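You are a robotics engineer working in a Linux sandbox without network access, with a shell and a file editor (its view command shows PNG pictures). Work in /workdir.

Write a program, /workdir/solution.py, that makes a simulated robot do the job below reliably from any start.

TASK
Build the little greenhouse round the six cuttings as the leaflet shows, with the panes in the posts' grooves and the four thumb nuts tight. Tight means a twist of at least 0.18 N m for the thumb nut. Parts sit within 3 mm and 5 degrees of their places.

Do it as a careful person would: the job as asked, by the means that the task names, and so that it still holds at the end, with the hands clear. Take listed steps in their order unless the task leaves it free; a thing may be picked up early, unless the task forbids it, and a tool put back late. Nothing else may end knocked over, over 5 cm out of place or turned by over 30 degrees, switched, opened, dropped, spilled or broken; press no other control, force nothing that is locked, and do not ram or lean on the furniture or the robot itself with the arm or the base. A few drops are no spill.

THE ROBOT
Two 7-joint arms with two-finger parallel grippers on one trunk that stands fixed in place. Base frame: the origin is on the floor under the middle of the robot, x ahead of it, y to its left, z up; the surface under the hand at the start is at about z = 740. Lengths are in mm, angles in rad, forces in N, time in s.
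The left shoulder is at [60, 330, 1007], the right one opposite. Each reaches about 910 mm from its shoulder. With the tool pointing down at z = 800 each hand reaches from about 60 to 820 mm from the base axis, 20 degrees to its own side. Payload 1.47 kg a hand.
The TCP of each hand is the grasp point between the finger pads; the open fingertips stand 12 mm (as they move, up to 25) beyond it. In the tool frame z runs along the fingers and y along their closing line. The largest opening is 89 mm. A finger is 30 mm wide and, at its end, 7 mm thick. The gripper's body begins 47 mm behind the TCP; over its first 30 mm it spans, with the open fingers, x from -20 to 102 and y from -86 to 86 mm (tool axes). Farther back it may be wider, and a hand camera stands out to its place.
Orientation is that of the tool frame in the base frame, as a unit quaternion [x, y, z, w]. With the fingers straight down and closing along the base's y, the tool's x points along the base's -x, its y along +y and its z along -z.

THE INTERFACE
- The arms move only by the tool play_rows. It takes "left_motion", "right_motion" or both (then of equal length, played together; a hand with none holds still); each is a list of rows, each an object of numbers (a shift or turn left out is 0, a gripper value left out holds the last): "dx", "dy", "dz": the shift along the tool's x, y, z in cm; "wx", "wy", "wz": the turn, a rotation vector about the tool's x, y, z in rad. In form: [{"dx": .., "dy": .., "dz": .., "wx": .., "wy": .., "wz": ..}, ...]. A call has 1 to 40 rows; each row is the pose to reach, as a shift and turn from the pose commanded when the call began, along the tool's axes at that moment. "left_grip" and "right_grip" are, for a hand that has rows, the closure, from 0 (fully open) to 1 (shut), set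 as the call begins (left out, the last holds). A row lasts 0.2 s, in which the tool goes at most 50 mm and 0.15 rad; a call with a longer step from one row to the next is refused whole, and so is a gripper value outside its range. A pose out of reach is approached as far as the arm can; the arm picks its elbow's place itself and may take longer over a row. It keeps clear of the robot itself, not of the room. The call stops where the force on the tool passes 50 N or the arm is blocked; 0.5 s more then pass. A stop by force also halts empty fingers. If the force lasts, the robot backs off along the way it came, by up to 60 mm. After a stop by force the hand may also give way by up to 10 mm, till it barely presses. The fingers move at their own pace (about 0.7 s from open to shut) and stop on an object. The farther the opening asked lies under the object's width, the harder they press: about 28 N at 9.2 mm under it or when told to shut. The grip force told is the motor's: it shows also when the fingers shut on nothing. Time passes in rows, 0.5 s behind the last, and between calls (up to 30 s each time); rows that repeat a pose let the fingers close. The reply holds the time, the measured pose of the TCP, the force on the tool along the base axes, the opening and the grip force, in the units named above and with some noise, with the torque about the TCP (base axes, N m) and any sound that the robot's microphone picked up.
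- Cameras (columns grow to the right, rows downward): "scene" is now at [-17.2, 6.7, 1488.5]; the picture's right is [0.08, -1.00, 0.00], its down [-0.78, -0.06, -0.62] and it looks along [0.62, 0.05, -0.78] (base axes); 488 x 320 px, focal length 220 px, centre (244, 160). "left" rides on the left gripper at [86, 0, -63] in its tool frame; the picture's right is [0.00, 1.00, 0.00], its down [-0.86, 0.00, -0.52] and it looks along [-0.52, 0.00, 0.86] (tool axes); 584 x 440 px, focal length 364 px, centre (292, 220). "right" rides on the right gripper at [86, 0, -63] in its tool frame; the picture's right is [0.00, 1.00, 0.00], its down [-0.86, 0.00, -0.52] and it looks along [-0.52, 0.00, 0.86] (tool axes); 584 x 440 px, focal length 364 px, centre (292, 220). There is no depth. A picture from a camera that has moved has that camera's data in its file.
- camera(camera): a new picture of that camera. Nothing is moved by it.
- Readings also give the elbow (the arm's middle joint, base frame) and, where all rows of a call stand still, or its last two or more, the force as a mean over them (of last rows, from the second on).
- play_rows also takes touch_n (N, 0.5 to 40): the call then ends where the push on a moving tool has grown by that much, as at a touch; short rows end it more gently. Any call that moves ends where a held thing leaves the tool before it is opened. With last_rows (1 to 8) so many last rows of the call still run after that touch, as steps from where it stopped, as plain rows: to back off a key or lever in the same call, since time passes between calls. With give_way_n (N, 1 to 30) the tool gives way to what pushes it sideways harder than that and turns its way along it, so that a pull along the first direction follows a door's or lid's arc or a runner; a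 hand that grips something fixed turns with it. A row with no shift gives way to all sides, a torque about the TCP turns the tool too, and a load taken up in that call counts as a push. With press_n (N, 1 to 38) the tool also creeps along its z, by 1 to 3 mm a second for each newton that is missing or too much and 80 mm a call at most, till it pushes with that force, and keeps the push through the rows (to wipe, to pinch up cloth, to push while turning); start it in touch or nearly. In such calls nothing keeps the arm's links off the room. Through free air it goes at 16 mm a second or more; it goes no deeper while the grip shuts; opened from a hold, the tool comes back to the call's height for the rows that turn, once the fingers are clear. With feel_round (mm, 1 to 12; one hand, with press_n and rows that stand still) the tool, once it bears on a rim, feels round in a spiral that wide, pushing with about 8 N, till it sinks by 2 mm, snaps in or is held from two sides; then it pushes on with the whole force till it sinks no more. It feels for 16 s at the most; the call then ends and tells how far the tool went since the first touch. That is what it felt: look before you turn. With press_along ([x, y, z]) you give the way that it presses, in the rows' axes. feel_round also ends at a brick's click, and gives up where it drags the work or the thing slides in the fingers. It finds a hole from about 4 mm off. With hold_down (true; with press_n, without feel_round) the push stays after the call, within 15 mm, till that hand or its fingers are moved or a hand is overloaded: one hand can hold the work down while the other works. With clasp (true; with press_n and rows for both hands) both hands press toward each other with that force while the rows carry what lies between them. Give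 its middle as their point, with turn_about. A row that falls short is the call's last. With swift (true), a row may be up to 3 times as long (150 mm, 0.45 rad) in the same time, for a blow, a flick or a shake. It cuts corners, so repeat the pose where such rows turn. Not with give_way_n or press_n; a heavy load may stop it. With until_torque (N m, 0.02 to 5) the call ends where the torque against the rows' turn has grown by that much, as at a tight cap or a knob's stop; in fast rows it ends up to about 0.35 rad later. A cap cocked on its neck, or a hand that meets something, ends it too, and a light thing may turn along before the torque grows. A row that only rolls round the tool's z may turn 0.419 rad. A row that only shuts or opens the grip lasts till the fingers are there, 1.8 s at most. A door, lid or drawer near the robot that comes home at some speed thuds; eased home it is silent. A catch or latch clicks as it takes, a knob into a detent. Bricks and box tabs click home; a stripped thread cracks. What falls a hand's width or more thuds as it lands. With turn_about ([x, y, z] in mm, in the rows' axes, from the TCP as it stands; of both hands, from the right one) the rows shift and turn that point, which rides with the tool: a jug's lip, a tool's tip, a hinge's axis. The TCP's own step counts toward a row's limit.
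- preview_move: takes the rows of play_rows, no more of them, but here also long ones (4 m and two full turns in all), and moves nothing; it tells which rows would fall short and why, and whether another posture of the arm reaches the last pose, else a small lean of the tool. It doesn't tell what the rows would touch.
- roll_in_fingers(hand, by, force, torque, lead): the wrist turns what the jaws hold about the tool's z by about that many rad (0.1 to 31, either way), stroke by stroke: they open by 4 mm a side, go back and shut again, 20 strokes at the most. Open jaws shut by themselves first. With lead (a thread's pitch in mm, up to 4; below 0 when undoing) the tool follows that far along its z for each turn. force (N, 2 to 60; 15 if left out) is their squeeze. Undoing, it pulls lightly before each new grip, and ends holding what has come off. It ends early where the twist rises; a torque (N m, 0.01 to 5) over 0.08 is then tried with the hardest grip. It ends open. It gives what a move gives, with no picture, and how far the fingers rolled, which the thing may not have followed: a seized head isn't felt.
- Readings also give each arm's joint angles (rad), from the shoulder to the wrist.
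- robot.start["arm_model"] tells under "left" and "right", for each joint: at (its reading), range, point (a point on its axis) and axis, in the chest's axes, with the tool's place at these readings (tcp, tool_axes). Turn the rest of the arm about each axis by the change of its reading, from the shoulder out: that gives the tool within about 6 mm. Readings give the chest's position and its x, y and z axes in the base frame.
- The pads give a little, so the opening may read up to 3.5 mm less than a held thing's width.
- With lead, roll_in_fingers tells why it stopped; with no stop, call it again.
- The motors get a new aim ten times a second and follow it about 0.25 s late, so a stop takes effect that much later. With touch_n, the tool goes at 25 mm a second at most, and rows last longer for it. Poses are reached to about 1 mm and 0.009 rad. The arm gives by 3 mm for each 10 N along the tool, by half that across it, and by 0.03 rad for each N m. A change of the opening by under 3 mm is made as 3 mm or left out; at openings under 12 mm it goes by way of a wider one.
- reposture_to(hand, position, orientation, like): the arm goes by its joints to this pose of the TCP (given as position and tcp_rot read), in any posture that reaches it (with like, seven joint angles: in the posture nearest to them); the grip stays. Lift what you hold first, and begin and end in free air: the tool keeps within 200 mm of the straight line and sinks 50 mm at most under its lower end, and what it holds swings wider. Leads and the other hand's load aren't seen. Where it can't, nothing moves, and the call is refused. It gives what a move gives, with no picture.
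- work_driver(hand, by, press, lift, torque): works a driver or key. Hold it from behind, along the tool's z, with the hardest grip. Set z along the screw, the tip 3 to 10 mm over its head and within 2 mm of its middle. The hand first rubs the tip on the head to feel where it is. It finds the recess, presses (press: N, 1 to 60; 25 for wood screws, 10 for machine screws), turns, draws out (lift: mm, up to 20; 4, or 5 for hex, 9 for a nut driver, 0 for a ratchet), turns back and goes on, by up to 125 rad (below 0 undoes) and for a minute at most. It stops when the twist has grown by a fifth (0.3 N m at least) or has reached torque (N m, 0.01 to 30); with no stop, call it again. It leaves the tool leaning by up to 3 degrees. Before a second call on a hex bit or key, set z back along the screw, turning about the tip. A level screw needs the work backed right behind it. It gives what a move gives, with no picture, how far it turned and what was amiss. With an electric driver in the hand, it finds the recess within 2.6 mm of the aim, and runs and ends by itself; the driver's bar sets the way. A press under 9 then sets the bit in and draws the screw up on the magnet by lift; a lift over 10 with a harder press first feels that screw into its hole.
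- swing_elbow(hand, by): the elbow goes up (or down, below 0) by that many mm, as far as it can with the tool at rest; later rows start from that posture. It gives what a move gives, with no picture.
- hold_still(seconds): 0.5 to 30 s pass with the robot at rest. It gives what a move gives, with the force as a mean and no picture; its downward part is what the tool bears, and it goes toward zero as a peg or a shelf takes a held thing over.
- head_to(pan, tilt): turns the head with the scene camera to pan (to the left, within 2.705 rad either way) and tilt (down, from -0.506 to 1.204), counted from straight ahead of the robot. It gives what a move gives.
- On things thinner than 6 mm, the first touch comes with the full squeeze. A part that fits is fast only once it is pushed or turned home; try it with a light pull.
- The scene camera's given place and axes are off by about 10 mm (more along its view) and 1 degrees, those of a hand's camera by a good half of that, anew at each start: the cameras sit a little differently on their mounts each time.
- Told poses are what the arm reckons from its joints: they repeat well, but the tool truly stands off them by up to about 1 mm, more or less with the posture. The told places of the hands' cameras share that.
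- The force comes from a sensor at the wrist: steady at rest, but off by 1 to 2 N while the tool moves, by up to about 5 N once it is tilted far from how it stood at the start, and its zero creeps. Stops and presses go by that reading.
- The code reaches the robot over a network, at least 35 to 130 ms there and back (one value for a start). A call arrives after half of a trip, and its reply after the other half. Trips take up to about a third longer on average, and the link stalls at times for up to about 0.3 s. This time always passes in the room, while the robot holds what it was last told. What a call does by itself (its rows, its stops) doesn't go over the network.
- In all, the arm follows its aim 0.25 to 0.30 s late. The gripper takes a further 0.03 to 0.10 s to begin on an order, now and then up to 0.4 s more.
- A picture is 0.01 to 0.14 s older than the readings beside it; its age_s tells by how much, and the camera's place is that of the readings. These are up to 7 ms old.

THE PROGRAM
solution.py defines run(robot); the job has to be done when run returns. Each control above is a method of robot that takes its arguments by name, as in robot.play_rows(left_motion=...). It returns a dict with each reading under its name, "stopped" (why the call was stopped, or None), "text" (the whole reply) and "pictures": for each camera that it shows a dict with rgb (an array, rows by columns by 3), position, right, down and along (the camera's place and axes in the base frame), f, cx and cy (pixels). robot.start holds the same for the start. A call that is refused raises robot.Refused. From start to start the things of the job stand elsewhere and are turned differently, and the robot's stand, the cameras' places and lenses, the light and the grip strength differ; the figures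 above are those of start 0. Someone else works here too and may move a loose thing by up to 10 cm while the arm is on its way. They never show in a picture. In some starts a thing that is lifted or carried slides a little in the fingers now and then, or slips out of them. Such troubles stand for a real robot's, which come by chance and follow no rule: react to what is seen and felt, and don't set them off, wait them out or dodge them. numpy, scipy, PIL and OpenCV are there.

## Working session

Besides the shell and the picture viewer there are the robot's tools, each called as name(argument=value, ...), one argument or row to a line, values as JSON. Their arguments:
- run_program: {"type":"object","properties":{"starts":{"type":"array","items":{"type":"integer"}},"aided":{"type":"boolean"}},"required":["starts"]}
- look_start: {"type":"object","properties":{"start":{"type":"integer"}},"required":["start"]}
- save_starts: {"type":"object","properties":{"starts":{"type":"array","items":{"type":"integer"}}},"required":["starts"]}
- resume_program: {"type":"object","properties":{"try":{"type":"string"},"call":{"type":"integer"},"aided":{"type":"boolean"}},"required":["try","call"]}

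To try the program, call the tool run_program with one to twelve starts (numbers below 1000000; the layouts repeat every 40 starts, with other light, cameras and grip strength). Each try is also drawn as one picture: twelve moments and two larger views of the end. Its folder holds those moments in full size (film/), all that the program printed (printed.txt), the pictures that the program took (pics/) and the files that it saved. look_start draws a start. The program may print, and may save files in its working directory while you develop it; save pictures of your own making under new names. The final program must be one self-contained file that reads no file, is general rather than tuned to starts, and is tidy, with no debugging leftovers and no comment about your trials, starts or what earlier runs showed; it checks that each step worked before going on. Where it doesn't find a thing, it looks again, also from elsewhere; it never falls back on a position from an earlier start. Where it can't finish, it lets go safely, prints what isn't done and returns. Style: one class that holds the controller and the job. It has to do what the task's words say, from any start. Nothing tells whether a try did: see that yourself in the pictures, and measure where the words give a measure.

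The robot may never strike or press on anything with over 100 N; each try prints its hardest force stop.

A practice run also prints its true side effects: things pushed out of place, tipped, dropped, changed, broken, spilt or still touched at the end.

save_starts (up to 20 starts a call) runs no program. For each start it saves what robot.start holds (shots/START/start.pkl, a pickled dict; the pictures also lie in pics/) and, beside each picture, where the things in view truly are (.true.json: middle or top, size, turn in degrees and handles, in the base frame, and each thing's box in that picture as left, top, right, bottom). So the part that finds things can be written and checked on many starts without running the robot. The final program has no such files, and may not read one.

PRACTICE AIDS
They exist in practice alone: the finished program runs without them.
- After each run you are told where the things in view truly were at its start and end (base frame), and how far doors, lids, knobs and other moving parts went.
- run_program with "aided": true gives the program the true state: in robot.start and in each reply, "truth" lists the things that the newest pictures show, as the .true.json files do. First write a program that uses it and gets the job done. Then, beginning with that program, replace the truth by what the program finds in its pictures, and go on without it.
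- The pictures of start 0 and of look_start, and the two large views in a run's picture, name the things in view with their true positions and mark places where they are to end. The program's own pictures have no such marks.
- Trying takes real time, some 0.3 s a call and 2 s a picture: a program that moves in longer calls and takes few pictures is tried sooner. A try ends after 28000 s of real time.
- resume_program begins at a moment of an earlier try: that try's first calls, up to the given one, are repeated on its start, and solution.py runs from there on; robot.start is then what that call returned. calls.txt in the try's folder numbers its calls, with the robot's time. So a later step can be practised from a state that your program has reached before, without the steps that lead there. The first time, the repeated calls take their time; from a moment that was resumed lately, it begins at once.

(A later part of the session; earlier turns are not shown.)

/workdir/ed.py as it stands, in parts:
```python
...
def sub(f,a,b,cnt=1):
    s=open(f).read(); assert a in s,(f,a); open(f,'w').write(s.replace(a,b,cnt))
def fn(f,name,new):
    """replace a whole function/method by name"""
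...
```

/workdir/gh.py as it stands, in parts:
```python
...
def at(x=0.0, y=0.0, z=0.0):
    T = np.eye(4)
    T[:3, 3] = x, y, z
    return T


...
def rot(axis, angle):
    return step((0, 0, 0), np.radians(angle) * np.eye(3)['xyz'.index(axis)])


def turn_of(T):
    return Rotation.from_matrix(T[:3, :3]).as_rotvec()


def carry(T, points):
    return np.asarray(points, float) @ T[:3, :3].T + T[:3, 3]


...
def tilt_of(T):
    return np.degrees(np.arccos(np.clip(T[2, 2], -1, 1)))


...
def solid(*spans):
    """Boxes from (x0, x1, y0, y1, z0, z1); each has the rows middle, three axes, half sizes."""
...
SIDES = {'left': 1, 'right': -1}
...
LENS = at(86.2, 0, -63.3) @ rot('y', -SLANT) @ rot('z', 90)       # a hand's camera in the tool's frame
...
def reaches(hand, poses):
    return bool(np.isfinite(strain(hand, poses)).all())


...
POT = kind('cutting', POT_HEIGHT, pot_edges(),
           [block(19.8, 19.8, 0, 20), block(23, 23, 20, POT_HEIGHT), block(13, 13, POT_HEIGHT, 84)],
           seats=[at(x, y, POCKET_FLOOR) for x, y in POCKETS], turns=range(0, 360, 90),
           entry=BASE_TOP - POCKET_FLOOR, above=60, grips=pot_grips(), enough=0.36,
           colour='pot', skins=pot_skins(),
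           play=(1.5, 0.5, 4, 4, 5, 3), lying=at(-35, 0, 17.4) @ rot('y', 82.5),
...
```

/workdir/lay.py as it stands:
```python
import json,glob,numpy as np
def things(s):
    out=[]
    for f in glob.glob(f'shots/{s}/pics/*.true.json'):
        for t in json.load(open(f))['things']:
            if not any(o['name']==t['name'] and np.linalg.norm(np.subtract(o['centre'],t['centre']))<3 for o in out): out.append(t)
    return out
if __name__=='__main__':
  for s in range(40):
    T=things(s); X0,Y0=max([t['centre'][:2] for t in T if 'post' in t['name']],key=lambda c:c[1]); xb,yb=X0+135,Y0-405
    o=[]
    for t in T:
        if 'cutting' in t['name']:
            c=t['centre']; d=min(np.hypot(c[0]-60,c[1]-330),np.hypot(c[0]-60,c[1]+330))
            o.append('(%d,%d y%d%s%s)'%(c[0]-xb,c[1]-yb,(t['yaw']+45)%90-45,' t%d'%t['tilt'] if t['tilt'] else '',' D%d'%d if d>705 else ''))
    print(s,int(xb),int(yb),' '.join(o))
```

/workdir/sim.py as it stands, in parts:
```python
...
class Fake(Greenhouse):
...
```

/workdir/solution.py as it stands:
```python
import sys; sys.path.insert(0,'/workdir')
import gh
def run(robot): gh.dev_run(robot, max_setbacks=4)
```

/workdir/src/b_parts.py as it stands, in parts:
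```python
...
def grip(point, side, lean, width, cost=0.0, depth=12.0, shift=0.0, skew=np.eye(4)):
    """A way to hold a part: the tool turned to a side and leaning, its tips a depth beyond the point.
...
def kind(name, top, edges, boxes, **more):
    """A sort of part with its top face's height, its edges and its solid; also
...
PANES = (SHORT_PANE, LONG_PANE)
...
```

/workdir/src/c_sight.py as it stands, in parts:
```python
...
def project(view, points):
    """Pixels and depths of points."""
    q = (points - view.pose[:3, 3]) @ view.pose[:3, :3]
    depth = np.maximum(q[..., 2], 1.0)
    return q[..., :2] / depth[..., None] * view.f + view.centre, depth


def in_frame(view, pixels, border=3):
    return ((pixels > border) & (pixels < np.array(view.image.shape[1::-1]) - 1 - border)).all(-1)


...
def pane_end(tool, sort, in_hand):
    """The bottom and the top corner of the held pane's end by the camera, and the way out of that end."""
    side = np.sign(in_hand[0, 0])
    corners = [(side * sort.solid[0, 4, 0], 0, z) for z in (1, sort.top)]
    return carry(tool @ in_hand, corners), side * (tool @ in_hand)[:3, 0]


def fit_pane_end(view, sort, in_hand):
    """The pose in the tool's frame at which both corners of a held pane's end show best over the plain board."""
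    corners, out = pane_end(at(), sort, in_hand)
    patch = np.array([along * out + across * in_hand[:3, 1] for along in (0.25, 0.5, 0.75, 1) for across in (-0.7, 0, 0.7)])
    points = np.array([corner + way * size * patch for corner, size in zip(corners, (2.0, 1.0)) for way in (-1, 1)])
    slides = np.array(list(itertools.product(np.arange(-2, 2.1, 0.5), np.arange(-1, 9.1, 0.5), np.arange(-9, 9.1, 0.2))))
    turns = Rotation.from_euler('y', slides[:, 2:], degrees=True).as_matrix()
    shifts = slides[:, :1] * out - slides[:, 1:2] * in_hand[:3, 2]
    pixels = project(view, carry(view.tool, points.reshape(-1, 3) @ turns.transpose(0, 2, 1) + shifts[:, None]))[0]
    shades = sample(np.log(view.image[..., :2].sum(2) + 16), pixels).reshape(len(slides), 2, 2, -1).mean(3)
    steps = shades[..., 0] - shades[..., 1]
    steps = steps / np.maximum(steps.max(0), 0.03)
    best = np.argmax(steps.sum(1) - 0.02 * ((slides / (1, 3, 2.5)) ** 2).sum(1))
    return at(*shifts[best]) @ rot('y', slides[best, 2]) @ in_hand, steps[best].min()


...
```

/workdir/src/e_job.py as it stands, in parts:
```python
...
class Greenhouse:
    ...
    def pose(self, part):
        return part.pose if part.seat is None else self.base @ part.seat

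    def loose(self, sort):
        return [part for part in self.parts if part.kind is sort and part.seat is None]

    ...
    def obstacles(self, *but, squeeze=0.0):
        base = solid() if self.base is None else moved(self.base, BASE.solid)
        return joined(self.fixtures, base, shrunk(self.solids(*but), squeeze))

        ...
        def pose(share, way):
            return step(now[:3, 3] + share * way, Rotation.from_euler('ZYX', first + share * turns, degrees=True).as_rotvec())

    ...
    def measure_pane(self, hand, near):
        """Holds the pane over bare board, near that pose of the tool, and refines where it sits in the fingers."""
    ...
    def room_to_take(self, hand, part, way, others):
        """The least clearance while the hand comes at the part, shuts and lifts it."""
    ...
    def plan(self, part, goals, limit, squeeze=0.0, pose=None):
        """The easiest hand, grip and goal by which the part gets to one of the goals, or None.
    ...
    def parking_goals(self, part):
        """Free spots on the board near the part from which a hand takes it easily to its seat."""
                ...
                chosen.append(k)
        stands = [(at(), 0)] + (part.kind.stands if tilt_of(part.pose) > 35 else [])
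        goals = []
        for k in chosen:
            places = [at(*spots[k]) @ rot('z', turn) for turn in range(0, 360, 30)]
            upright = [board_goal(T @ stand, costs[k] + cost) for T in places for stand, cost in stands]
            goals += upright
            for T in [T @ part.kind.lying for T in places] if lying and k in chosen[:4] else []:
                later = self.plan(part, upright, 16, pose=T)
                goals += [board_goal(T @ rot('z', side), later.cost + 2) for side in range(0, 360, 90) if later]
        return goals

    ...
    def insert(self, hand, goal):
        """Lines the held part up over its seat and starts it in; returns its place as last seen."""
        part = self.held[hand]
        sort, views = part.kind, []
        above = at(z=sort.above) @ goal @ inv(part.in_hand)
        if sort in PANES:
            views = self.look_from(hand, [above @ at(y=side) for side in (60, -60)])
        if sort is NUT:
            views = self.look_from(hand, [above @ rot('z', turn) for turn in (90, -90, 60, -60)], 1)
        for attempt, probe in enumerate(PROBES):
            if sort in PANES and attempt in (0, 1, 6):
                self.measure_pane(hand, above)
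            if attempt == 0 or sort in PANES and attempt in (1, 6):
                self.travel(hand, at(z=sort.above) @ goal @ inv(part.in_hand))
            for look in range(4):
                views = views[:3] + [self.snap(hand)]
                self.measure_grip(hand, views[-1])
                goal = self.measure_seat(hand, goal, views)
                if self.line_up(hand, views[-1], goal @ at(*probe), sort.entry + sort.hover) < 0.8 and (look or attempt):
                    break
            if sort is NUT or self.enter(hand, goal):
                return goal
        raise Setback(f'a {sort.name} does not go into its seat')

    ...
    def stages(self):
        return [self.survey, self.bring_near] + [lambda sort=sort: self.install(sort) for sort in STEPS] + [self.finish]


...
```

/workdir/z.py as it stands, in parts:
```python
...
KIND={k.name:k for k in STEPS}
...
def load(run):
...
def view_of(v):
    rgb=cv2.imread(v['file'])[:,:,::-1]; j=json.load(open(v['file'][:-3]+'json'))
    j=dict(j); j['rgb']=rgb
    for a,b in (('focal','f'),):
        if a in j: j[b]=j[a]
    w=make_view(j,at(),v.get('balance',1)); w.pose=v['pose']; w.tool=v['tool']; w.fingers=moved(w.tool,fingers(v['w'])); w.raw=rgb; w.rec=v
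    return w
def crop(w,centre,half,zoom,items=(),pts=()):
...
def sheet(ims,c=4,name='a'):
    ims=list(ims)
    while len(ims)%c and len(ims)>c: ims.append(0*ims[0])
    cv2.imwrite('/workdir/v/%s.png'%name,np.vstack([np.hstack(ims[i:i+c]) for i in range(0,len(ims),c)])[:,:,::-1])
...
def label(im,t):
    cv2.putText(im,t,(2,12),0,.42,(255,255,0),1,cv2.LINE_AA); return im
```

```bash
cd /workdir; cat src/z_dev.py; cat t1.py; cat z.py; cat ed.py; cat mk.sh build.sh; cat sim.py
```

```text
# ======== development only
import pickle, os, time, re
np.set_printoptions(linewidth=220, suppress=True, precision=2)
DEV = SimpleNamespace(file=None, truth=[], calls=0, pics=0, draw=True, job=None, max_setbacks=3, cheat=True, setbacks=0)


def log(*words):
    text = ' '.join('%.2f' % w if isinstance(w, float) else str(w) for w in words)
    text = re.sub(r'stopped in row (\d+) \(\w+ hand\): the force on the tool changed[^\[]*?(line[^\[]*?)?(?= -?\d|$| \[)', r'touch@\1', text)
    text = re.sub(r' +', ' ', text).replace('[ ', '[').replace(' ]', ']')
    if DEV.file is None:
        print(text)
    else:
        DEV.file.write('%d %.0fs %s\n' % (DEV.calls, DEV.job.now.get('clock', 0), text)); DEV.file.flush()


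class Proxy:
    def __init__(self, robot):
        self.r, self.start, self.Refused = robot, robot.start, robot.Refused

    def __getattr__(self, name):
        def call(**k):
            DEV.calls += 1
            out = getattr(self.r, name)(**k)
            DEV.pics += len(out.get('pictures') or {})
            if out.get('truth'):
                DEV.truth = out['truth']
            if out.get('stopped') and 'touch_n' not in k:
                log('    stop', name, out['stopped'])
            if out.get('sound'):
                log('    sound', out['sound'])
            return out
        return call


def dev_error(self, sort, T):
    c = carry(T, [0, 0, {'cutting': 42, 'roof': 16}.get(sort.name, sort.top / 2)])
    near = [t for t in DEV.truth if sort.name in t['name']]
    if not near:
        return ''
    t = min(near, key=lambda t: norm(c - t['centre']))
    period = {'cutting': 90, 'post': 360, 'thumb nut': 1}.get(sort.name, 180)
    yaw = wrap(bearing(T[:3, 0]) + (90 if sort is ROOF else 0) - t['yaw'], period)
    return 'err %s yaw %.0f tilt %.0f/%.0f' % (np.round(c - t['centre'], 1), yaw, tilt_of(T), t['tilt']) if norm(c - t['centre']) < 40 else 'err far'


def dev_draw(self, tag, view, items):
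    if not DEV.draw:
        return
    im = np.clip(view.image, 0, 255).astype('u1').copy()
    for edges, T in items:
        P, _, _, s = facing(view.pose[:3, 3], edges, T)
        for u in project(view, P[s])[0]:
            if abs(u).max() < 3000:
                cv2.circle(im, tuple(np.round(u * 16).astype(int).tolist()), 9, (255, 0, 0), -1, cv2.LINE_AA, 4)
    cv2.imwrite('o%03d_%s.jpg' % (DEV.calls, tag), im[:, :, ::-1], [cv2.IMWRITE_JPEG_QUALITY, 90])


def light(view):
    return SimpleNamespace(**{**vars(view), 'slopes': None, 'image': view.image.astype(np.float16)})


def dev_study(self, sort, place, views):
    pickle.dump((sort.name, place, [light(v) for v in views], DEV.truth, self.blockers()), open('study%03d.pkl' % DEV.calls, 'wb'))


def dev_setback(self, trouble):
    DEV.setbacks += 1
    if DEV.setbacks > DEV.max_setbacks:
        raise RuntimeError('too many: %s' % trouble)


def dev_refind(self):
    for part in [p for p in self.parts if p.lost and DEV.truth]:
        k = part.kind
        others = [carry(self.pose(p), [0, 0, {'cutting': 42, 'roof': 16}.get(k.name, k.top / 2)]) for p in self.parts if p.kind is k and p is not part]
        near = [t for t in DEV.truth if k.name in t['name'] and all(norm(c - t['centre']) > 12 for c in others) and norm((t['centre'] - part.pose[:3, 3])[:2]) < 200]
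        log('TRUE', [(t['centre'], t['yaw'], t['tilt']) for t in near])


def dev_view(self, hand, view):
    with open('views.pkl', 'ab') as f:
        part = self.held[hand]
        pickle.dump(dict(n=DEV.calls, hand=hand, pose=view.pose, tool=view.tool, balance=self.balance[hand], w=self.now[hand + '_grip_width'], base=self.base, truth=DEV.truth,
                         held=part and (part.kind.name, part.in_hand),
                         parts=[(p.kind.name, self.pose(p), p.seat is not None) for p in self.parts]), f)


for f in (dev_error, dev_draw, dev_study, dev_setback, dev_view, dev_refind):
    setattr(Greenhouse, f.__name__, f)


def dev_run(robot, first=0, last=99, state=None, **options):
    vars(DEV).update(options)
    job = DEV.job = Greenhouse(Proxy(robot))
    DEV.file = open('log.txt', 'w')
    if state:
        saved = pickle.load(open(state, 'rb'))
        DEV.calls, DEV.pics = saved.pop('counts')
        vars(job).update(saved)
        for part in job.parts:
            part.kind = next(k for k in STEPS if k.name == part.kind)
            part.seat = None if part.seat is None else part.kind.seats[part.seat]
    try:
        for k, stage in list(enumerate(job.stages()))[first:last + 1]:
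            t = time.process_time()
            stage()
            saved = {key: value for key, value in vars(job).items() if key != 'robot'}
            saved['now'] = {key: value for key, value in job.now.items() if key != 'pictures'}
            saved['parts'] = [SimpleNamespace(**{**vars(p), 'kind': p.kind.name, 'seat': None if p.seat is None else [s is p.seat for s in p.kind.seats].index(True)}) for p in job.parts]
            saved['counts'] = DEV.calls, DEV.pics
            pickle.dump(saved, open('state%d.pkl' % k, 'wb'))
            log('== stage', k, 'done; cpu %.0f' % (time.process_time() - t))
        print('ok')
    except Exception as e:
        import traceback
        DEV.file.write(traceback.format_exc()); DEV.file.flush()
        print('FAILED', repr(e)[:200])
from z import *
import time
for run,ns in (('23:148',(484,487,489,587,589,381)),):
  R=load(run)
  for n in ns:
    v=R[n]; w=view_of(v); name,H=(v['held'] or R[487]['held']); t=time.time()
    T,s=fit_pane_end(w,KIND[name],H); c=T@inv(H); print(n,round(s,2),c[:3,3],np.degrees(turn_of(c))[1],(pane_end(at(),KIND[name],T)[0]-pane_end(at(),KIND[name],H)[0])[0],'%.2f'%(time.time()-t))
import sys,glob,cv2,numpy as np,pickle,json
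from types import SimpleNamespace
import gh
from gh import *
KIND={k.name:k for k in STEPS}
def rundir(run):
    a,b=(run.split(':')+[''])[:2]; return glob.glob('/workdir/runs/%03d_*%s'%(int(a),b))[0]
def load(run):
    d=rundir(run); V=[]
    with open(d+'/views.pkl','rb') as f:
        while True:
            try: V.append(pickle.load(f))
            except EOFError: break
    P=sorted(p for p in glob.glob(d+'/pics/*.png') if 'scene' not in p and not p.split('/')[-1].startswith('000'))[-len(V):]
    for v,p in zip(V,P): v['file']=p
    return {v['n']:v for v in V}
def view_of(v):
    rgb=cv2.imread(v['file'])[:,:,::-1]; j=json.load(open(v['file'][:-3]+'json'))
    j=dict(j); j['rgb']=rgb
    for a,b in (('focal','f'),):
        if a in j: j[b]=j[a]
    w=make_view(j,at(),v.get('balance',1)); w.pose=v['pose']; w.tool=v['tool']; w.fingers=moved(w.tool,fingers(v['w'])); w.raw=rgb; w.rec=v
    return w
def crop(w,centre,half,zoom,items=(),pts=()):
    cx,cy=np.round(centre).astype(int); hx,hy=half
    im=cv2.warpAffine(np.ascontiguousarray(w.raw),np.array([[zoom,0,(hx-cx+0.5)*zoom-0.5],[0,zoom,(hy-cy+0.5)*zoom-0.5]],float),(2*hx*zoom,2*hy*zoom),flags=cv2.INTER_CUBIC)
    allp=[(p,(0,255,0)) for p in pts]
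    for edges,T in items:
        P,_,_,s=facing(w.pose[:3,3],edges,T); allp+=[(p,(255,0,0)) for p in P[s]]
    for p,c in allp:
        u=(project(w,np.array(p,float))[0]-[cx-hx,cy-hy]+0.5)*zoom-0.5
        if abs(u).max()<3000: cv2.circle(im,tuple(np.round(u*16).astype(int).tolist()),20,c,-1,cv2.LINE_AA,4)
    return im
def sheet(ims,c=4,name='a'):
    ims=list(ims)
    while len(ims)%c and len(ims)>c: ims.append(0*ims[0])
    cv2.imwrite('/workdir/v/%s.png'%name,np.vstack([np.hstack(ims[i:i+c]) for i in range(0,len(ims),c)])[:,:,::-1])
def studies(pat):
    for f in sorted(glob.glob('/workdir/runs/%s/study*.pkl'%pat)):
        name,place,views,truth,blockers=pickle.load(open(f,'rb'))
        for w in views:
            w.image=w.image.astype(np.float32); w.slopes=slopes(w.image); w.raw=np.clip(w.image,0,255).astype('u1')
        yield SimpleNamespace(file=f,tag=f.split('start')[1].replace('/study',':')[:-4],sort=KIND[name],place=place,views=views,truth=truth,blockers=blockers)
def truth_of(s,T):
    c=carry(T,[0,0,{'cutting':42,'roof':16}.get(s.sort.name,s.sort.top/2)]); near=[t for t in s.truth if s.sort.name in t['name'] and norm(c-t['centre'])<40]
    return '%s t%d/%d'%(np.round(c-near[0]['centre'],1),tilt_of(T),near[0]['tilt']) if near else 't%d z%d'%(tilt_of(T),c[2])
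def label(im,t):
    cv2.putText(im,t,(2,12),0,.42,(255,255,0),1,cv2.LINE_AA); return im
A='/workdir/src/a_geo.py'; B='/workdir/src/b_parts.py'; C='/workdir/src/c_sight.py'; J='/workdir/src/e_job.py'; Z='/workdir/src/z_dev.py'
def sub(f,a,b,cnt=1):
    s=open(f).read(); assert a in s,(f,a); open(f,'w').write(s.replace(a,b,cnt))
def fn(f,name,new):
    """replace a whole function/method by name"""
    import re
    s=open(f).read(); m=re.search(r'^( *)(@staticmethod\n *)?def %s\('%name,s,re.M); assert m,name
    ind=m.group(1); rest=s[m.end():]
    e=re.search(r'\n\n+(?=%s(?:def |class |@|# -|[A-Z_]+[ ,])|def |class |[A-Z_]+[ ,])'%ind,rest)
    end=m.end()+(e.start()+1 if e else len(rest))
    new=new.strip('\n')+'\n' if new.strip() else ''
    tail=s[end:] if new else s[end:].lstrip('\n')
    open(f,'w').write(s[:m.start()]+new+tail)
#!/bin/bash
# mk.sh "args to dev_run"
cd /workdir; ./build.sh
cat > solution.py <<EOF2
import sys; sys.path.insert(0,'/workdir')
import gh
def run(robot): gh.dev_run(robot, $1)
EOF2
#!/bin/bash
cd /workdir; cat src/[a-z]_*.py > gh.py
cat src/[a-y]_*.py | grep -v '#D$' > final.py
import sys,time,gh
from gh import *
from lay import things
class Fake(Greenhouse):
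    def __init__(s,n):
        s.T={h:at(330,500*SIDES[h],1080)@DOWN for h in SIDES}
        super().__init__(SimpleNamespace(start={})); s.out=[]
        T=things(n); X0,Y0=max([t['centre'][:2] for t in T if 'post' in t['name']],key=lambda c:c[1]); xb,yb=X0+135,Y0-405
        s.base=s.base_home=at(xb,yb,749); low=np.array([xb-202,yb-450.]); high=np.array([xb+300,yb+450.]); s.board=low,high
        beside = [(low[0], high[0], y, y + way * 400, TABLE_Z, TABLE_Z + height) for way, rim in ((-1, low[1]), (1, high[1])) for y, height in ((rim + 95 * way, 68), (rim + 120 * way, 110))]
        s.fixtures=joined(furniture(low,high),moved(at(xb+152,yb,749)@rot('y',20),solid((-2,150,-212,212,-20,235))))
        for t in T:
            k=[k for k in STEPS if k.name in t['name']]
            if not k: continue
            k=k[0]; y=t['yaw']; r=(y+45)%90-45
            R=rot('z',y-90*(k is ROOF))
            if t['tilt']: R=rot('y',-t['tilt']) if k is NUT else rot('z',r)@rot('x',t['tilt']) if t['tilt']>45 else rot('x',t['tilt'])@rot('z',r)
            P=at(*t['centre'])@R@at(z=-t['size'][2]/2)
            if not t['tilt']: P[2,3]=749
            s.parts.append(SimpleNamespace(kind=k,pose=P,seat=None,lost=False,parked=0,in_hand=None,width=None))
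            if k in PANES: s.fixtures=joined(s.fixtures,moved(P,solid(*[block(8,10,0,22,q*k.solid[0,4,0]*2/3) for q in (1,-1)])))
        while len(s.loose(NUT))<4:
            P=at(xb+s.random.uniform(-190,100),yb+s.random.uniform(-440,440),749) if len(s.loose(NUT))<3 else at(xb+s.random.uniform(-20,100),yb-s.random.uniform(150,190),749)
            if gap(moved(at(z=3)@P,NUT.solid),s.obstacles())>2.9 and gap(moved(P,NUT.solid),joined(s.solids(),moved(s.base,BASE.solid)))>12: s.parts.append(SimpleNamespace(kind=NUT,pose=P,seat=None,lost=False,parked=0,in_hand=None,width=None))
        s.out.append('%d (%d,%d)'%(n,xb,yb))
    def tcp(s,h): return s.T[h]
    def roll(s,h): return arm_state(h,s.T[h])[2][0]
    def play(s,h,poses,start=None,opening=None,**k):
        if opening: s.opening[h]=opening
        s.T[h]=list(poses)[-1]
    def dev_setback(s,t): raise RuntimeError(t)
    def next_move(s,a,b):
        if len(s.out)>22: raise Setback('loop')
        return super().next_move(a,b)
    def carry_out(s,m):
        h,p,w,g=m.hand,m.part,m.way,m.goal
        s.travel(h,p.pose@w.tool@at(z=-BACK_OFF),s.opening_for(p,w)); sk=np.degrees(norm(turn_of(w.in_hand@w.tool)))
        s.T[h]=at(z=LIFT)@p.pose@w.tool; s.held[h],p.in_hand,p.width=p,w.in_hand,w.width
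        s.travel(h,at(z=g.above)@g.pose@inv(w.in_hand)); s.held[h]=None; p.seat=g.seat; p.pose=g.pose if g.seat is not None or tilt_of(g.pose)>45 else levelled(g.pose,BOARD_Z); p.parked+=g.seat is None
        s.T[h]=g.pose@inv(w.in_hand)@at(z=-BACK_OFF); s.opening[h]=w.width+RELEASE
        if g.seat is None or m.cost>6 or abs(w.lean)>15 or sk>1 or p.kind in PANES+(ROOF,):
            s.out.append('%s%s%s%d%s:%.0f'%({'cutting':'c','post':'p','short pane':'S','long pane':'L','roof':'R','thumb nut':'n'}[p.kind.name],('_' if tilt_of(g.pose)>45 else '*%d'%tilt_of(g.pose)) if g.seat is None else '',h[0],w.lean,'~%d'%round(sk) if sk>1 else '',m.cost))
    def draw_base(s,goal):
        h,w=s.pinch_for(goal); s.out.append('drag%d'%apart(goal,s.base)); 
        if gap(moved([at(z=3)@goal,at(z=3,x=(goal-s.base)[0,3]/2)@s.base],BASE.solid),s.solids(*[p for p in s.parts if p.seat is not None]))<3: s.out.append('HIT!')
        s.base=goal
gh.print=gh.log=lambda *a:None
def main():
  for n in (map(int,sys.argv[1:]) if sys.argv[1:] else range(40)):
    j=Fake(n); t=time.time()
    try:
        for st in j.stages()[1:-1]: st()
    except (Setback,RuntimeError) as e: j.out.append('FAIL '+str(e))
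    print(' '.join(j.out),'%.0fs'%(time.time()-t),flush=True)
if __name__=='__main__': main()
```

```bash
cd /workdir; ./build.sh; cat > t1.py <<'E'
from z import *
import time
ims=[]
for run,ns in (('23:148',(484,487,489,587,589,381)),):
  R=load(run)
  for n in ns:
    v=R[n]; w=view_of(v); name,H=(v['held'] or R[487]['held']); t=time.time()
    T,s=fit_pane_end(w,KIND[name],H); c=T@inv(H); print(n,round(s,2),c[:3,3],np.degrees(turn_of(c))[1],(pane_end(at(),KIND[name],T)[0]-pane_end(at(),KIND[name],H)[0])[0],'%.2f'%(time.time()-t), H[:3,3], H[:3,0])
    c0=pane_end(w.tool,KIND[name],H)[0]; c1=pane_end(w.tool,KIND[name],T)[0]
    u=project(w,c0)[0]; print(u, project(w,c1)[0])
    im=crop(w,u.mean(0),(30,110),4,[(c1[:0].reshape(0,14),at())][:0],list(c0))
    ims.append(label(im,str(n)))
sheet(ims,6)
E
python3 t1.py
```

```text
484 0.97 [2. 0. 2.] 7.599999999999939 [14.25  0.   -8.87] 0.11 [-19.8    0.    98.62] [1. 0. 0.]
[[283.71  40.57]
 [279.18  87.77]] [[283.19  -0.27]
 [278.06  85.59]]
487 0.99 [2. 0. 1.] 7.599999999999939 [14.25  0.   -9.87] 0.06 [-19.8    0.    98.62] [1. 0. 0.]
[[283.71  40.57]
 [279.18  87.77]] [[283.16  -0.27]
 [277.93  86.81]]
489 0.94 [2. 0. 2.] 7.599999999999939 [14.25  0.   -8.87] 0.06 [-19.8    0.    98.62] [1. 0. 0.]
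[[283.71  40.57]
 [279.18  87.77]] [[283.19  -0.27]
 [278.06  85.59]]
587 1.0 [2.  0.  1.5] 7.599999999999939 [14.22  0.   -9.35] 0.06 [-19.94   0.    98.42] [1. 0. 0.]
[[283.71  41.  ]
 [279.17  88.76]] [[283.17   0.25]
 [277.99  87.45]]
589 0.94 [1.5 0.  3. ] 7.99999999999994 [14.32  0.   -8.46] 0.06 [-19.94   0.    98.42] [1. 0. 0.]
[[283.71  41.  ]
 [279.17  88.76]] [[283.2   -0.08]
 [278.17  89.61]]
381 0.86 [ 1.65  0.   -0.72] 2.399999999999959 [ 6.11  0.   -2.97] 0.05 [-15.16   0.    96.71] [0.98 0.   0.17]
[[284.3   96.37]
 [280.67 114.63]] [[284.16  83.86]
 [280.27 108.56]]
```

View /workdir/v/a.png

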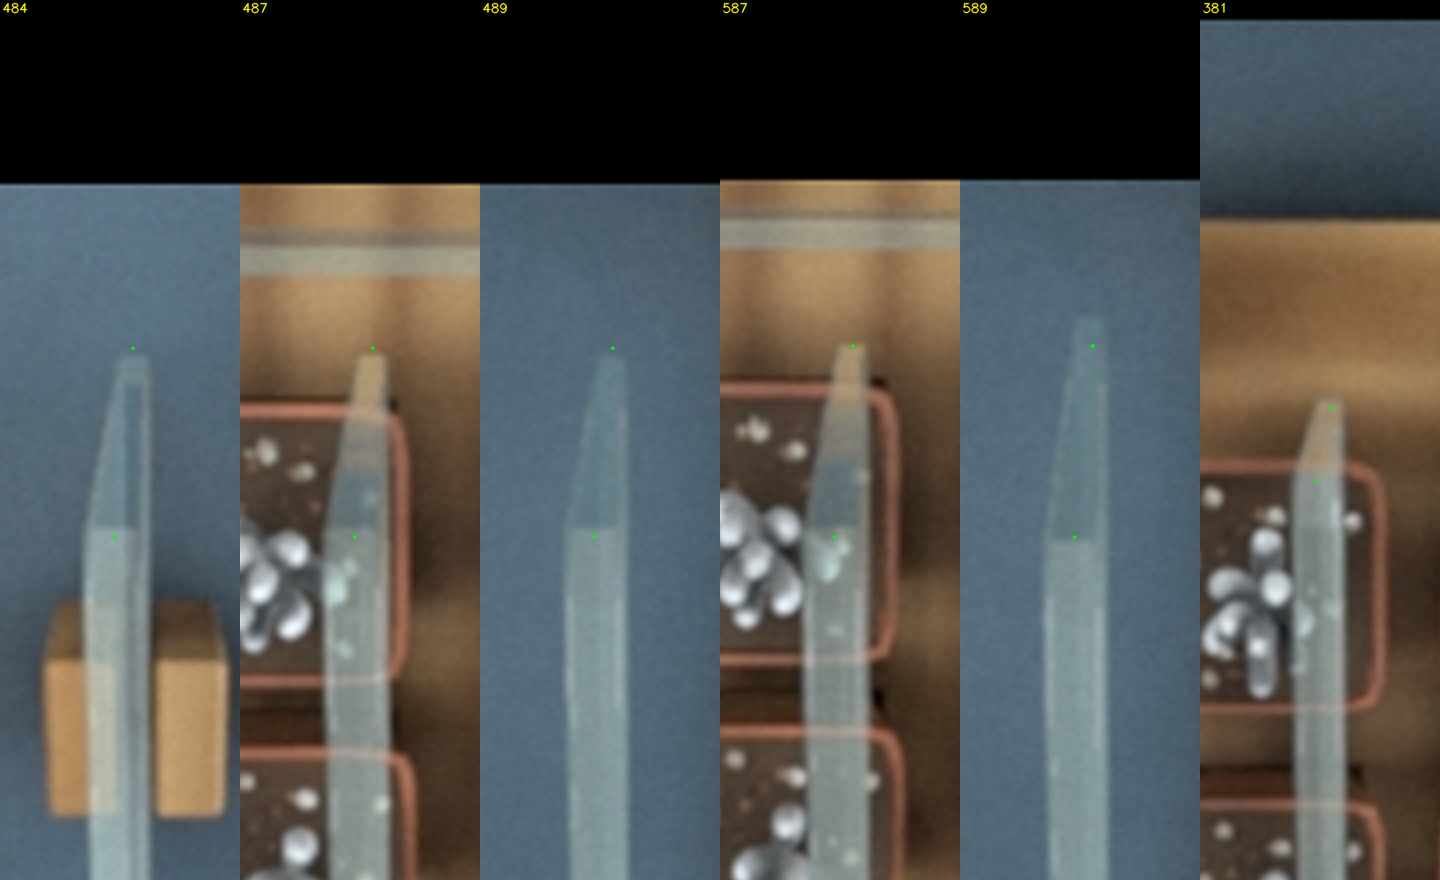

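```bash
cd /workdir; python3 - <<'E'
from ed import *
sub(C,"    steps = shades[..., 0] - shades[..., 1]\n","    steps = (shades[..., 0] - shades[..., 1]) * in_frame(view, pixels, 1).all(1)[:, None]\n")
E
./build.sh; python3 t1.py
```

```text
484 0.97 [0.  0.  1.5] -0.6000000000000296 [-1.03  0.    2.29] 0.12 [-19.8    0.    98.62] [1. 0. 0.]
[[283.71  40.57]
 [279.18  87.77]] [[283.78  42.79]
 [279.42  85.61]]
487 0.96 [1.  0.  1.5] 4.599999999999952 [ 8.59  0.   -4.89] 0.07 [-19.8    0.    98.62] [1. 0. 0.]
[[283.71  40.57]
 [279.18  87.77]] [[283.42  16.96]
 [278.58  86.49]]
489 0.98 [0.  0.  1.5] -0.6000000000000296 [-1.03  0.    2.29] 0.07 [-19.8    0.    98.62] [1. 0. 0.]
[[283.71  40.57]
 [279.18  87.77]] [[283.78  42.79]
 [279.42  85.61]]
587 0.89 [0. 0. 1.] -0.20000000000003124 [-0.34  0.    1.26] 0.07 [-19.94   0.    98.42] [1. 0. 0.]
[[283.71  41.  ]
 [279.17  88.76]] [[283.74  41.62]
 [279.3   87.47]]
589 1.0 [0. 0. 1.] 1.5999999999999623 [ 2.69  0.   -1.15] 0.07 [-19.94   0.    98.42] [1. 0. 0.]
[[283.71  41.  ]
 [279.17  88.76]] [[283.63  33.82]
 [279.05  89.48]]
381 0.86 [ 1.65  0.   -0.72] 2.399999999999959 [ 6.11  0.   -2.97] 0.07 [-15.16   0.    96.71] [0.98 0.   0.17]
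[[284.3   96.37]
 [280.67 114.63]] [[284.16  83.86]
 [280.27 108.56]]
```

```bash
cd /workdir; python3 - <<'E'
from ed import *
fn(B,'pane_grips','''
def sees_end(half, in_hand):
    """Whether the hand's camera sees the face of one end of a pane that is held so."""
    side = np.sign(in_hand[0, 0])
    to_camera = inv(LENS) @ in_hand
    end = carry(to_camera, [(side * half, 0, 0), (side * half, 0, 94)])
    return (end[:, 1] > -0.5 * end[:, 2]).all() and side * inv(to_camera)[0, 3] > half + 12


def pane_grips(half):
    grips = []
    for side, lean, slant in itertools.product((0, 180), range(-10, 41, 5), (0, 5, -5, 10, -10, 16, -16, 21, -21)):
        depth = 20 if abs(slant) <= 5 else 14 if abs(slant) <= 10 else 9
        for offset in range(-30, int(half) - 15, 10):
            point = (offset * (1 - side / 90), 0, 94 + 12 - depth)
            grips.append(grip(point, side, lean, 3.0, (slant / 5) ** 2 + (offset / 35) ** 2, skew=rot('x', slant)))
            grips[-1].cost += 0 if sees_end(half, grips[-1].in_hand) else 8
    return grips
''')
E
./build.sh; python3 sim.py 2 18 1; cat diag.py; cat sims.sh
```

```text
2 (715,65) drag115 c*0r-20:7 n*0l45:20 Sr0:1 Sr-10:4 Lr-5~5:4 Lr20~16:22 Rl5:2 12s
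18 (715,65) drag115 c_r-80:19 c*0l-50:14 c*0r35~30:23 n*0l0:4 Sr0:1 Sr-10:4 Lr-5~5:4 Lr20~16:22 Rl5:1 n*0r5:4 16s
1 (715,15) n*0l0:3 drag95 FAIL no hand can take the next part 6s
from sim import *
def hits(b,things):
    g=gaps(b,things,8); k=g.argmin(); m=gaps(things,b[k:k+1],8).argmin(); return 'box%d/%.1f vs %s'%(k,g[k],np.round(things[m,0]-j.base_home[:3,3]))
for n in map(int,sys.argv[1:]):
    j=Fake(n); last={}
    nm=j.next_move
    def wrapnm(p,s): last['p']=p or last.get('p'); last['m']=None; last['m']=nm(p,s); return last['m']
    j.next_move=wrapnm
    try:
        for st in j.stages()[1:-1]: st()
    except (Setback,RuntimeError) as e:
        print(n,e); m=last['m']
        if m is not None:
            h=m.hand; print('   ',m.part.kind.name,h,m.way.lean,m.part.pose[:3,3]-j.base_home[:3,3],'held' if j.held[h] else 'empty',j.T[h][:3,3],arm_state(h,j.T[h])[:3],hits(moved(j.T[h],j.body(h)),j.obstacles())); 
            G=at(z=m.goal.above)@m.goal.pose@inv(m.way.in_hand) if j.held[h] else m.part.pose@m.way.tool@at(z=-BACK_OFF); print('    goal',G[:3,3],arm_state(h,G)[:3],hits(moved(G,j.body(h)),j.obstacles())); continue
        for p in last['p']:
            R=[(j.room_to_take(h,p,w,j.obstacles(p)),gap(moved(p.pose@w.tool,gripper(j.opening_for(p,w))),j.obstacles(),8),h,w) for h in SIDES for w in p.kind.grips if reaches(h,p.pose@w.tool)]
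            ok=[r for r in R if r[0]>=1]; print('   ',p.pose[:3,3]-j.base_home[:3,3],tilt_of(p.pose),'reach',len(R),'take',len(ok),sorted({r[3].lean for r in ok}),'spots',len(j.parking_goals(p))//12)
            if not ok and R:
                r=max(R,key=lambda r:r[1]); print('      best',r[2],r[3].lean,hits(moved(p.pose@r[3].tool,gripper(j.opening_for(p,r[3]))),j.obstacles()))
python3 sim.py $(seq 0 2 39) > /tmp/s1.txt 2>&1 & python3 sim.py $(seq 1 2 39) > /tmp/s2.txt 2>&1; wait; cat /tmp/s1.txt /tmp/s2.txt | sort -n
```

```bash
cd /workdir; cat > t2.py <<'E'
from sim import *
j=Fake(1)
nm=j.next_move
try:
    for st in j.stages()[1:-1]: st()
except Exception as e: print(e)
for p in j.loose(POT):
    print(p.pose[:3,3]-j.base_home[:3,3],tilt_of(p.pose),p.pose[:3,2])
    G=j.parking_goals(p); print(len(G),sum(tilt_of(g.pose)>45 for g in G))
    up=[g for g in G if tilt_of(g.pose)<45]
    m=j.plan(p,G,200); print(m and (m.cost,m.hand,m.way.lean,tilt_of(m.goal.pose)))
    R=[(j.room_to_take(h,p,w,j.obstacles(p)),h,w.lean,w.square) for h in SIDES for w in p.kind.grips if w.square and reaches(h,p.pose@w.tool)]
    print([r for r in R if r[0]>=1])
    spots={tuple(np.round(g.pose[:2,3]/10)) for g in up if tilt_of(g.pose)<1}; print(spots)
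    for g in up[:1]:
      for turn in range(0,360,30):
        T=at(*g.pose[:3,3])@rot('z',turn)@POT.lying
        l=j.plan(p,up[:60],100,pose=T); print(turn,l and (round(l.cost,1),l.hand,l.way.lean))
E
python3 t2.py
```

```text
no hand can take the next part
[-183.09 -457.41    8.88] 83.0 [-0.07 -0.99  0.12]
360 0
None
[(np.float64(3.9835561567543394), 'right', -80, True), (np.float64(2.756252180114558), 'right', -75, True)]
{(np.float64(57.0), np.float64(-21.0)), (np.float64(93.0), np.float64(36.0)), (np.float64(60.0), np.float64(-32.0)), (np.float64(57.0), np.float64(-27.0)), (np.float64(92.0), np.float64(30.0)), (np.float64(62.0), np.float64(-24.0))}
0 (np.float64(24.8), 'right', 65)
30 (np.float64(19.7), 'right', 50)
60 (np.float64(20.1), 'left', -55)
90 (np.float64(19.6), 'left', -55)
120 (np.float64(19.1), 'left', -60)
150 (np.float64(18.9), 'right', -50)
180 (np.float64(18.3), 'left', -50)
210 None
240 (np.float64(18.9), 'right', -50)
270 (np.float64(19.1), 'right', -50)
300 (np.float64(19.4), 'right', 45)
330 (np.float64(22.3), 'right', 70)
```

```bash
cd /workdir; python3 - <<'E'
from ed import *
sub(J,"self.plan(part, upright, 16, pose=T)","self.plan(part, upright, 24, pose=T)")
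sub(J,"""            if sort in PANES and attempt in (0, 1, 6):
                self.measure_pane(hand, above)
            if attempt == 0 or sort in PANES and attempt in (1, 6):
                self.travel""","""            afresh = sort in PANES and attempt in (0, 1, 6) and sees_end(sort.solid[0, 4, 0], part.in_hand)
            if afresh:
                self.measure_pane(hand, above)
            if afresh or attempt == 0:
                self.travel""")
E
./build.sh; time bash sims.sh
```

```text
0 (615,65) drag15 c*0r-50:9 n*0r0:3 Sr0:1 Sr-10:4 Lr0:2 Lr-10:6 Rl0:1 n*0r10:9 19s
1 (715,15) n*0l0:3 drag95 c_r-80:23 c*0l-50:18 n*0r15:11 pr20:3 Sr0:1 Sr15:2 Lr-5~5:3 Lr20~16:23 Rl5:1 n*0l-10:8 18s
2 (715,65) drag115 c*0r-20:7 n*0l45:20 Sr0:1 Sr-10:4 Lr-5~5:4 Lr20~16:22 Rl5:2 12s
3 (715,15) drag95 c_r-80:23 c*0l-40:12 n*19l20:10 pr20:3 Sr0:1 Sr15:2 Lr-5~5:3 Lr20~16:23 Rl-5:2 n*0r5:4 20s
4 (715,-35) n*0r0:4 drag100 c*10r-55:9 Sr0:1 Sr5:1 Lr0~5:3 Lr-5~16:14 Rl5:1 n*0r5:5 18s
5 (715,-35) n*0r0:3 drag100 c*0r10:2 n*0r10:6 Sr0:1 Sr5:1 Lr0~5:3 Lr-5~16:14 Rl10:2 n*0r5:5 12s
6 (665,115) drag80 c*0r20~12:8 Sr0:1 Sl-10~10:7 Lr5:2 Lr20~5:13 Rl0:1 n*0r0:3 n*19r0:10 11s
7 (665,65) drag65 c*0r0:3 c*0r20~22:12 n*0r5:5 Sr0:1 Sr-10:4 Lr0:2 Lr-10~5:8 Rl0:1 13s
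8 (665,-35) drag50 c*0r-50:8 n*0r5:4 Sr0:1 Sr5:1 Lr-5:2 Lr-5~5:4 Rl0:1 n*0r0:4 18s
9 (715,-35) drag100 c*0r-10:2 Sr0:1 Sr5:1 Lr0~5:3 Lr-5~16:14 Rl0:1 n*0r5:5 10s
10 (615,-35) n*0r0:4 Sr0:1 Sr5:1 Lr0:2 Lr-5:2 Rl0:2 13s
11 (615,65) drag15 n*0r0:3 Sr0:1 Sr-10:4 Lr0:2 Lr-10:6 Rl0:1 12s
12 (715,-35) drag100 Sr0:1 Sr5:1 Lr0~5:3 Lr-5~16:14 Rl5:1 n*0r10:7 n*0r5:7 11s
13 (665,15) drag45 c*10r-55:17 Sr0:1 Sr15:2 Lr0:2 Lr-10~5:8 Rl0:1 14s
14 (565,-85) n*0r0:3 pr20:3 Sr0:1 Sr0:1 Lr0:2 Lr-5:2 Rl0:1 n*19l-30:9 11s
15 (665,115) drag80 c*0r20~12:9 n*19r20:9 Sr0:1 Sl-10~10:7 Lr5:2 Lr20~5:13 Rl0:1 n*0r0:3 n*0r0:3 13s
16 (615,15) c_r-80:17 c*0l-50:11 Sr0:1 Sr15:2 Lr0:2 Lr-10:4 Rl0:1 n*0r0:4 19s
17 (665,115) n*0l0:3 drag80 c*0l30~12:8 c*0r30~12:12 n*0r0:3 Sr0:1 Sl-10~10:7 Lr5:2 Lr20~5:13 Rl0:1 16s
18 (715,65) drag115 c_r-80:19 c*0l-50:14 c*0r35~30:23 n*0l0:4 Sr0:1 Sr-10:4 Lr-5~5:4 Lr20~16:22 Rl5:1 n*0r5:4 20s
19 (615,115) drag30 c*10r-60:9 Sr0:1 Sl10~5:3 Lr0:2 Lr20:11 Rl0:1 n*0r0:3 n*0r0:3 18s
20 (565,-85) c*0r-10:2 pr20:3 Sr0:1 Sr0:1 Lr0:2 Lr-5:2 Rl0:1 10s
21 (665,15) drag45 Sr0:1 Sr15:2 Lr0:2 Lr-10~5:8 Rl0:1 9s
22 (565,115) c*0r20~12:6 Sr0:1 Sl10:1 Lr0:2 Lr-10:4 Rl0:1 11s
23 (565,-35) c*10r-55:9 n*0r0:3 Sr0:1 Sr0:1 Lr-5:2 Lr0:2 Rl0:1 n*0r0:3 20s
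24 (715,65) drag115 c*0r-5:6 c*0r20:8 Sr0:1 Sr-10:4 Lr-5~5:4 Lr20~16:22 Rl15:3 n*20r0:11 n*0r5:4 10s
25 (615,-85) drag25 n*0r0:4 pr-30:5 Sr0:1 Sr0:1 Lr0:2 Lr0:2 Rl0:1 n*0r-10:6 10s
26 (565,115) c*0r-15:4 n*0r0:3 Sr0:1 Sl10:1 Lr0:2 Lr-10:4 Rl0:1 n*0r0:5 12s
27 (715,-35) n*0r0:3 drag100 c*0r-50:9 Sr0:1 Sr5:1 Lr0~5:3 Lr-5~16:14 Rl10:2 n*0r5:5 17s
28 (565,65) c_r-80:14 c*0l-50:8 Sr0:1 Sr15:2 Lr0:2 Lr-5:3 Rl0:1 FAIL no hand can take the next part 25s
29 (665,-35) drag50 c*0r35~22:16 Sr0:1 Sr5:1 Lr-5:2 Lr-5~5:4 Rl0:1 n*0l5:8 10s
30 (615,-35) c*10r-55:9 n*0l0:3 n*0r0:3 n*0r0:3 Sr0:1 Sr5:1 Lr0:2 Lr-5:2 Rl0:1 23s
31 (565,15) n*0r0:3 Sr0:1 Sr5:1 Lr0:2 Lr-5:3 Rl0:1 13s
32 (565,-35) n*0r0:3 Sr0:1 Sr0:1 Lr-5:2 Lr0:2 Rl-5:1 13s
33 (565,15) c*0r-15:4 c*0r-10:3 n*0r0:3 Sr0:1 Sr5:1 Lr0:2 Lr-5:3 Rl0:1 15s
34 (615,115) n*0l0:4 drag30 n*0r0:4 Sr0:1 Sl10~5:3 Lr0:2 Lr20:11 Rl0:1 n*0r0:3 16s
35 (665,65) drag65 c*0r-20:4 c*0r20:9 n*0l0:3 Sr0:1 Sr-10:4 Lr0:2 Lr-10~5:8 Rl0:1 13s
36 (565,65) c_r-80:14 c*0l-50:8 c_r-80:14 c*0l-50:8 Sr0:1 Sr15:2 Lr0:2 Lr-5:3 Rl0:1 49s
37 (665,65) drag65 c*10r-55:11 c_r-80:16 c*0l-50:11 n*0r5:5 n*0l0:6 Sr0:1 Sr-10:4 Lr0:2 Lr-10~5:8 Rl-5:2 n*0l0:4 39s
38 (565,-35) Sr0:1 Sr0:1 Lr-5:2 Lr0:2 Rl0:1 n*0r0:3 12s
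39 (715,-85) drag125 c*10r-50:8 Sr0:1 Sr0:1 Lr-5~5:4 Lr0~16:13 Rl0:1 n*0r0:4 17s
real	5m33.927s
user	10m38.456s
sys	0m0.778s
```

```bash
cd /workdir; ./mk.sh "max_setbacks=10"; cat solution.py
```

```text
import sys; sys.path.insert(0,'/workdir')
import gh
def run(robot): gh.dev_run(robot, max_setbacks=10)
```

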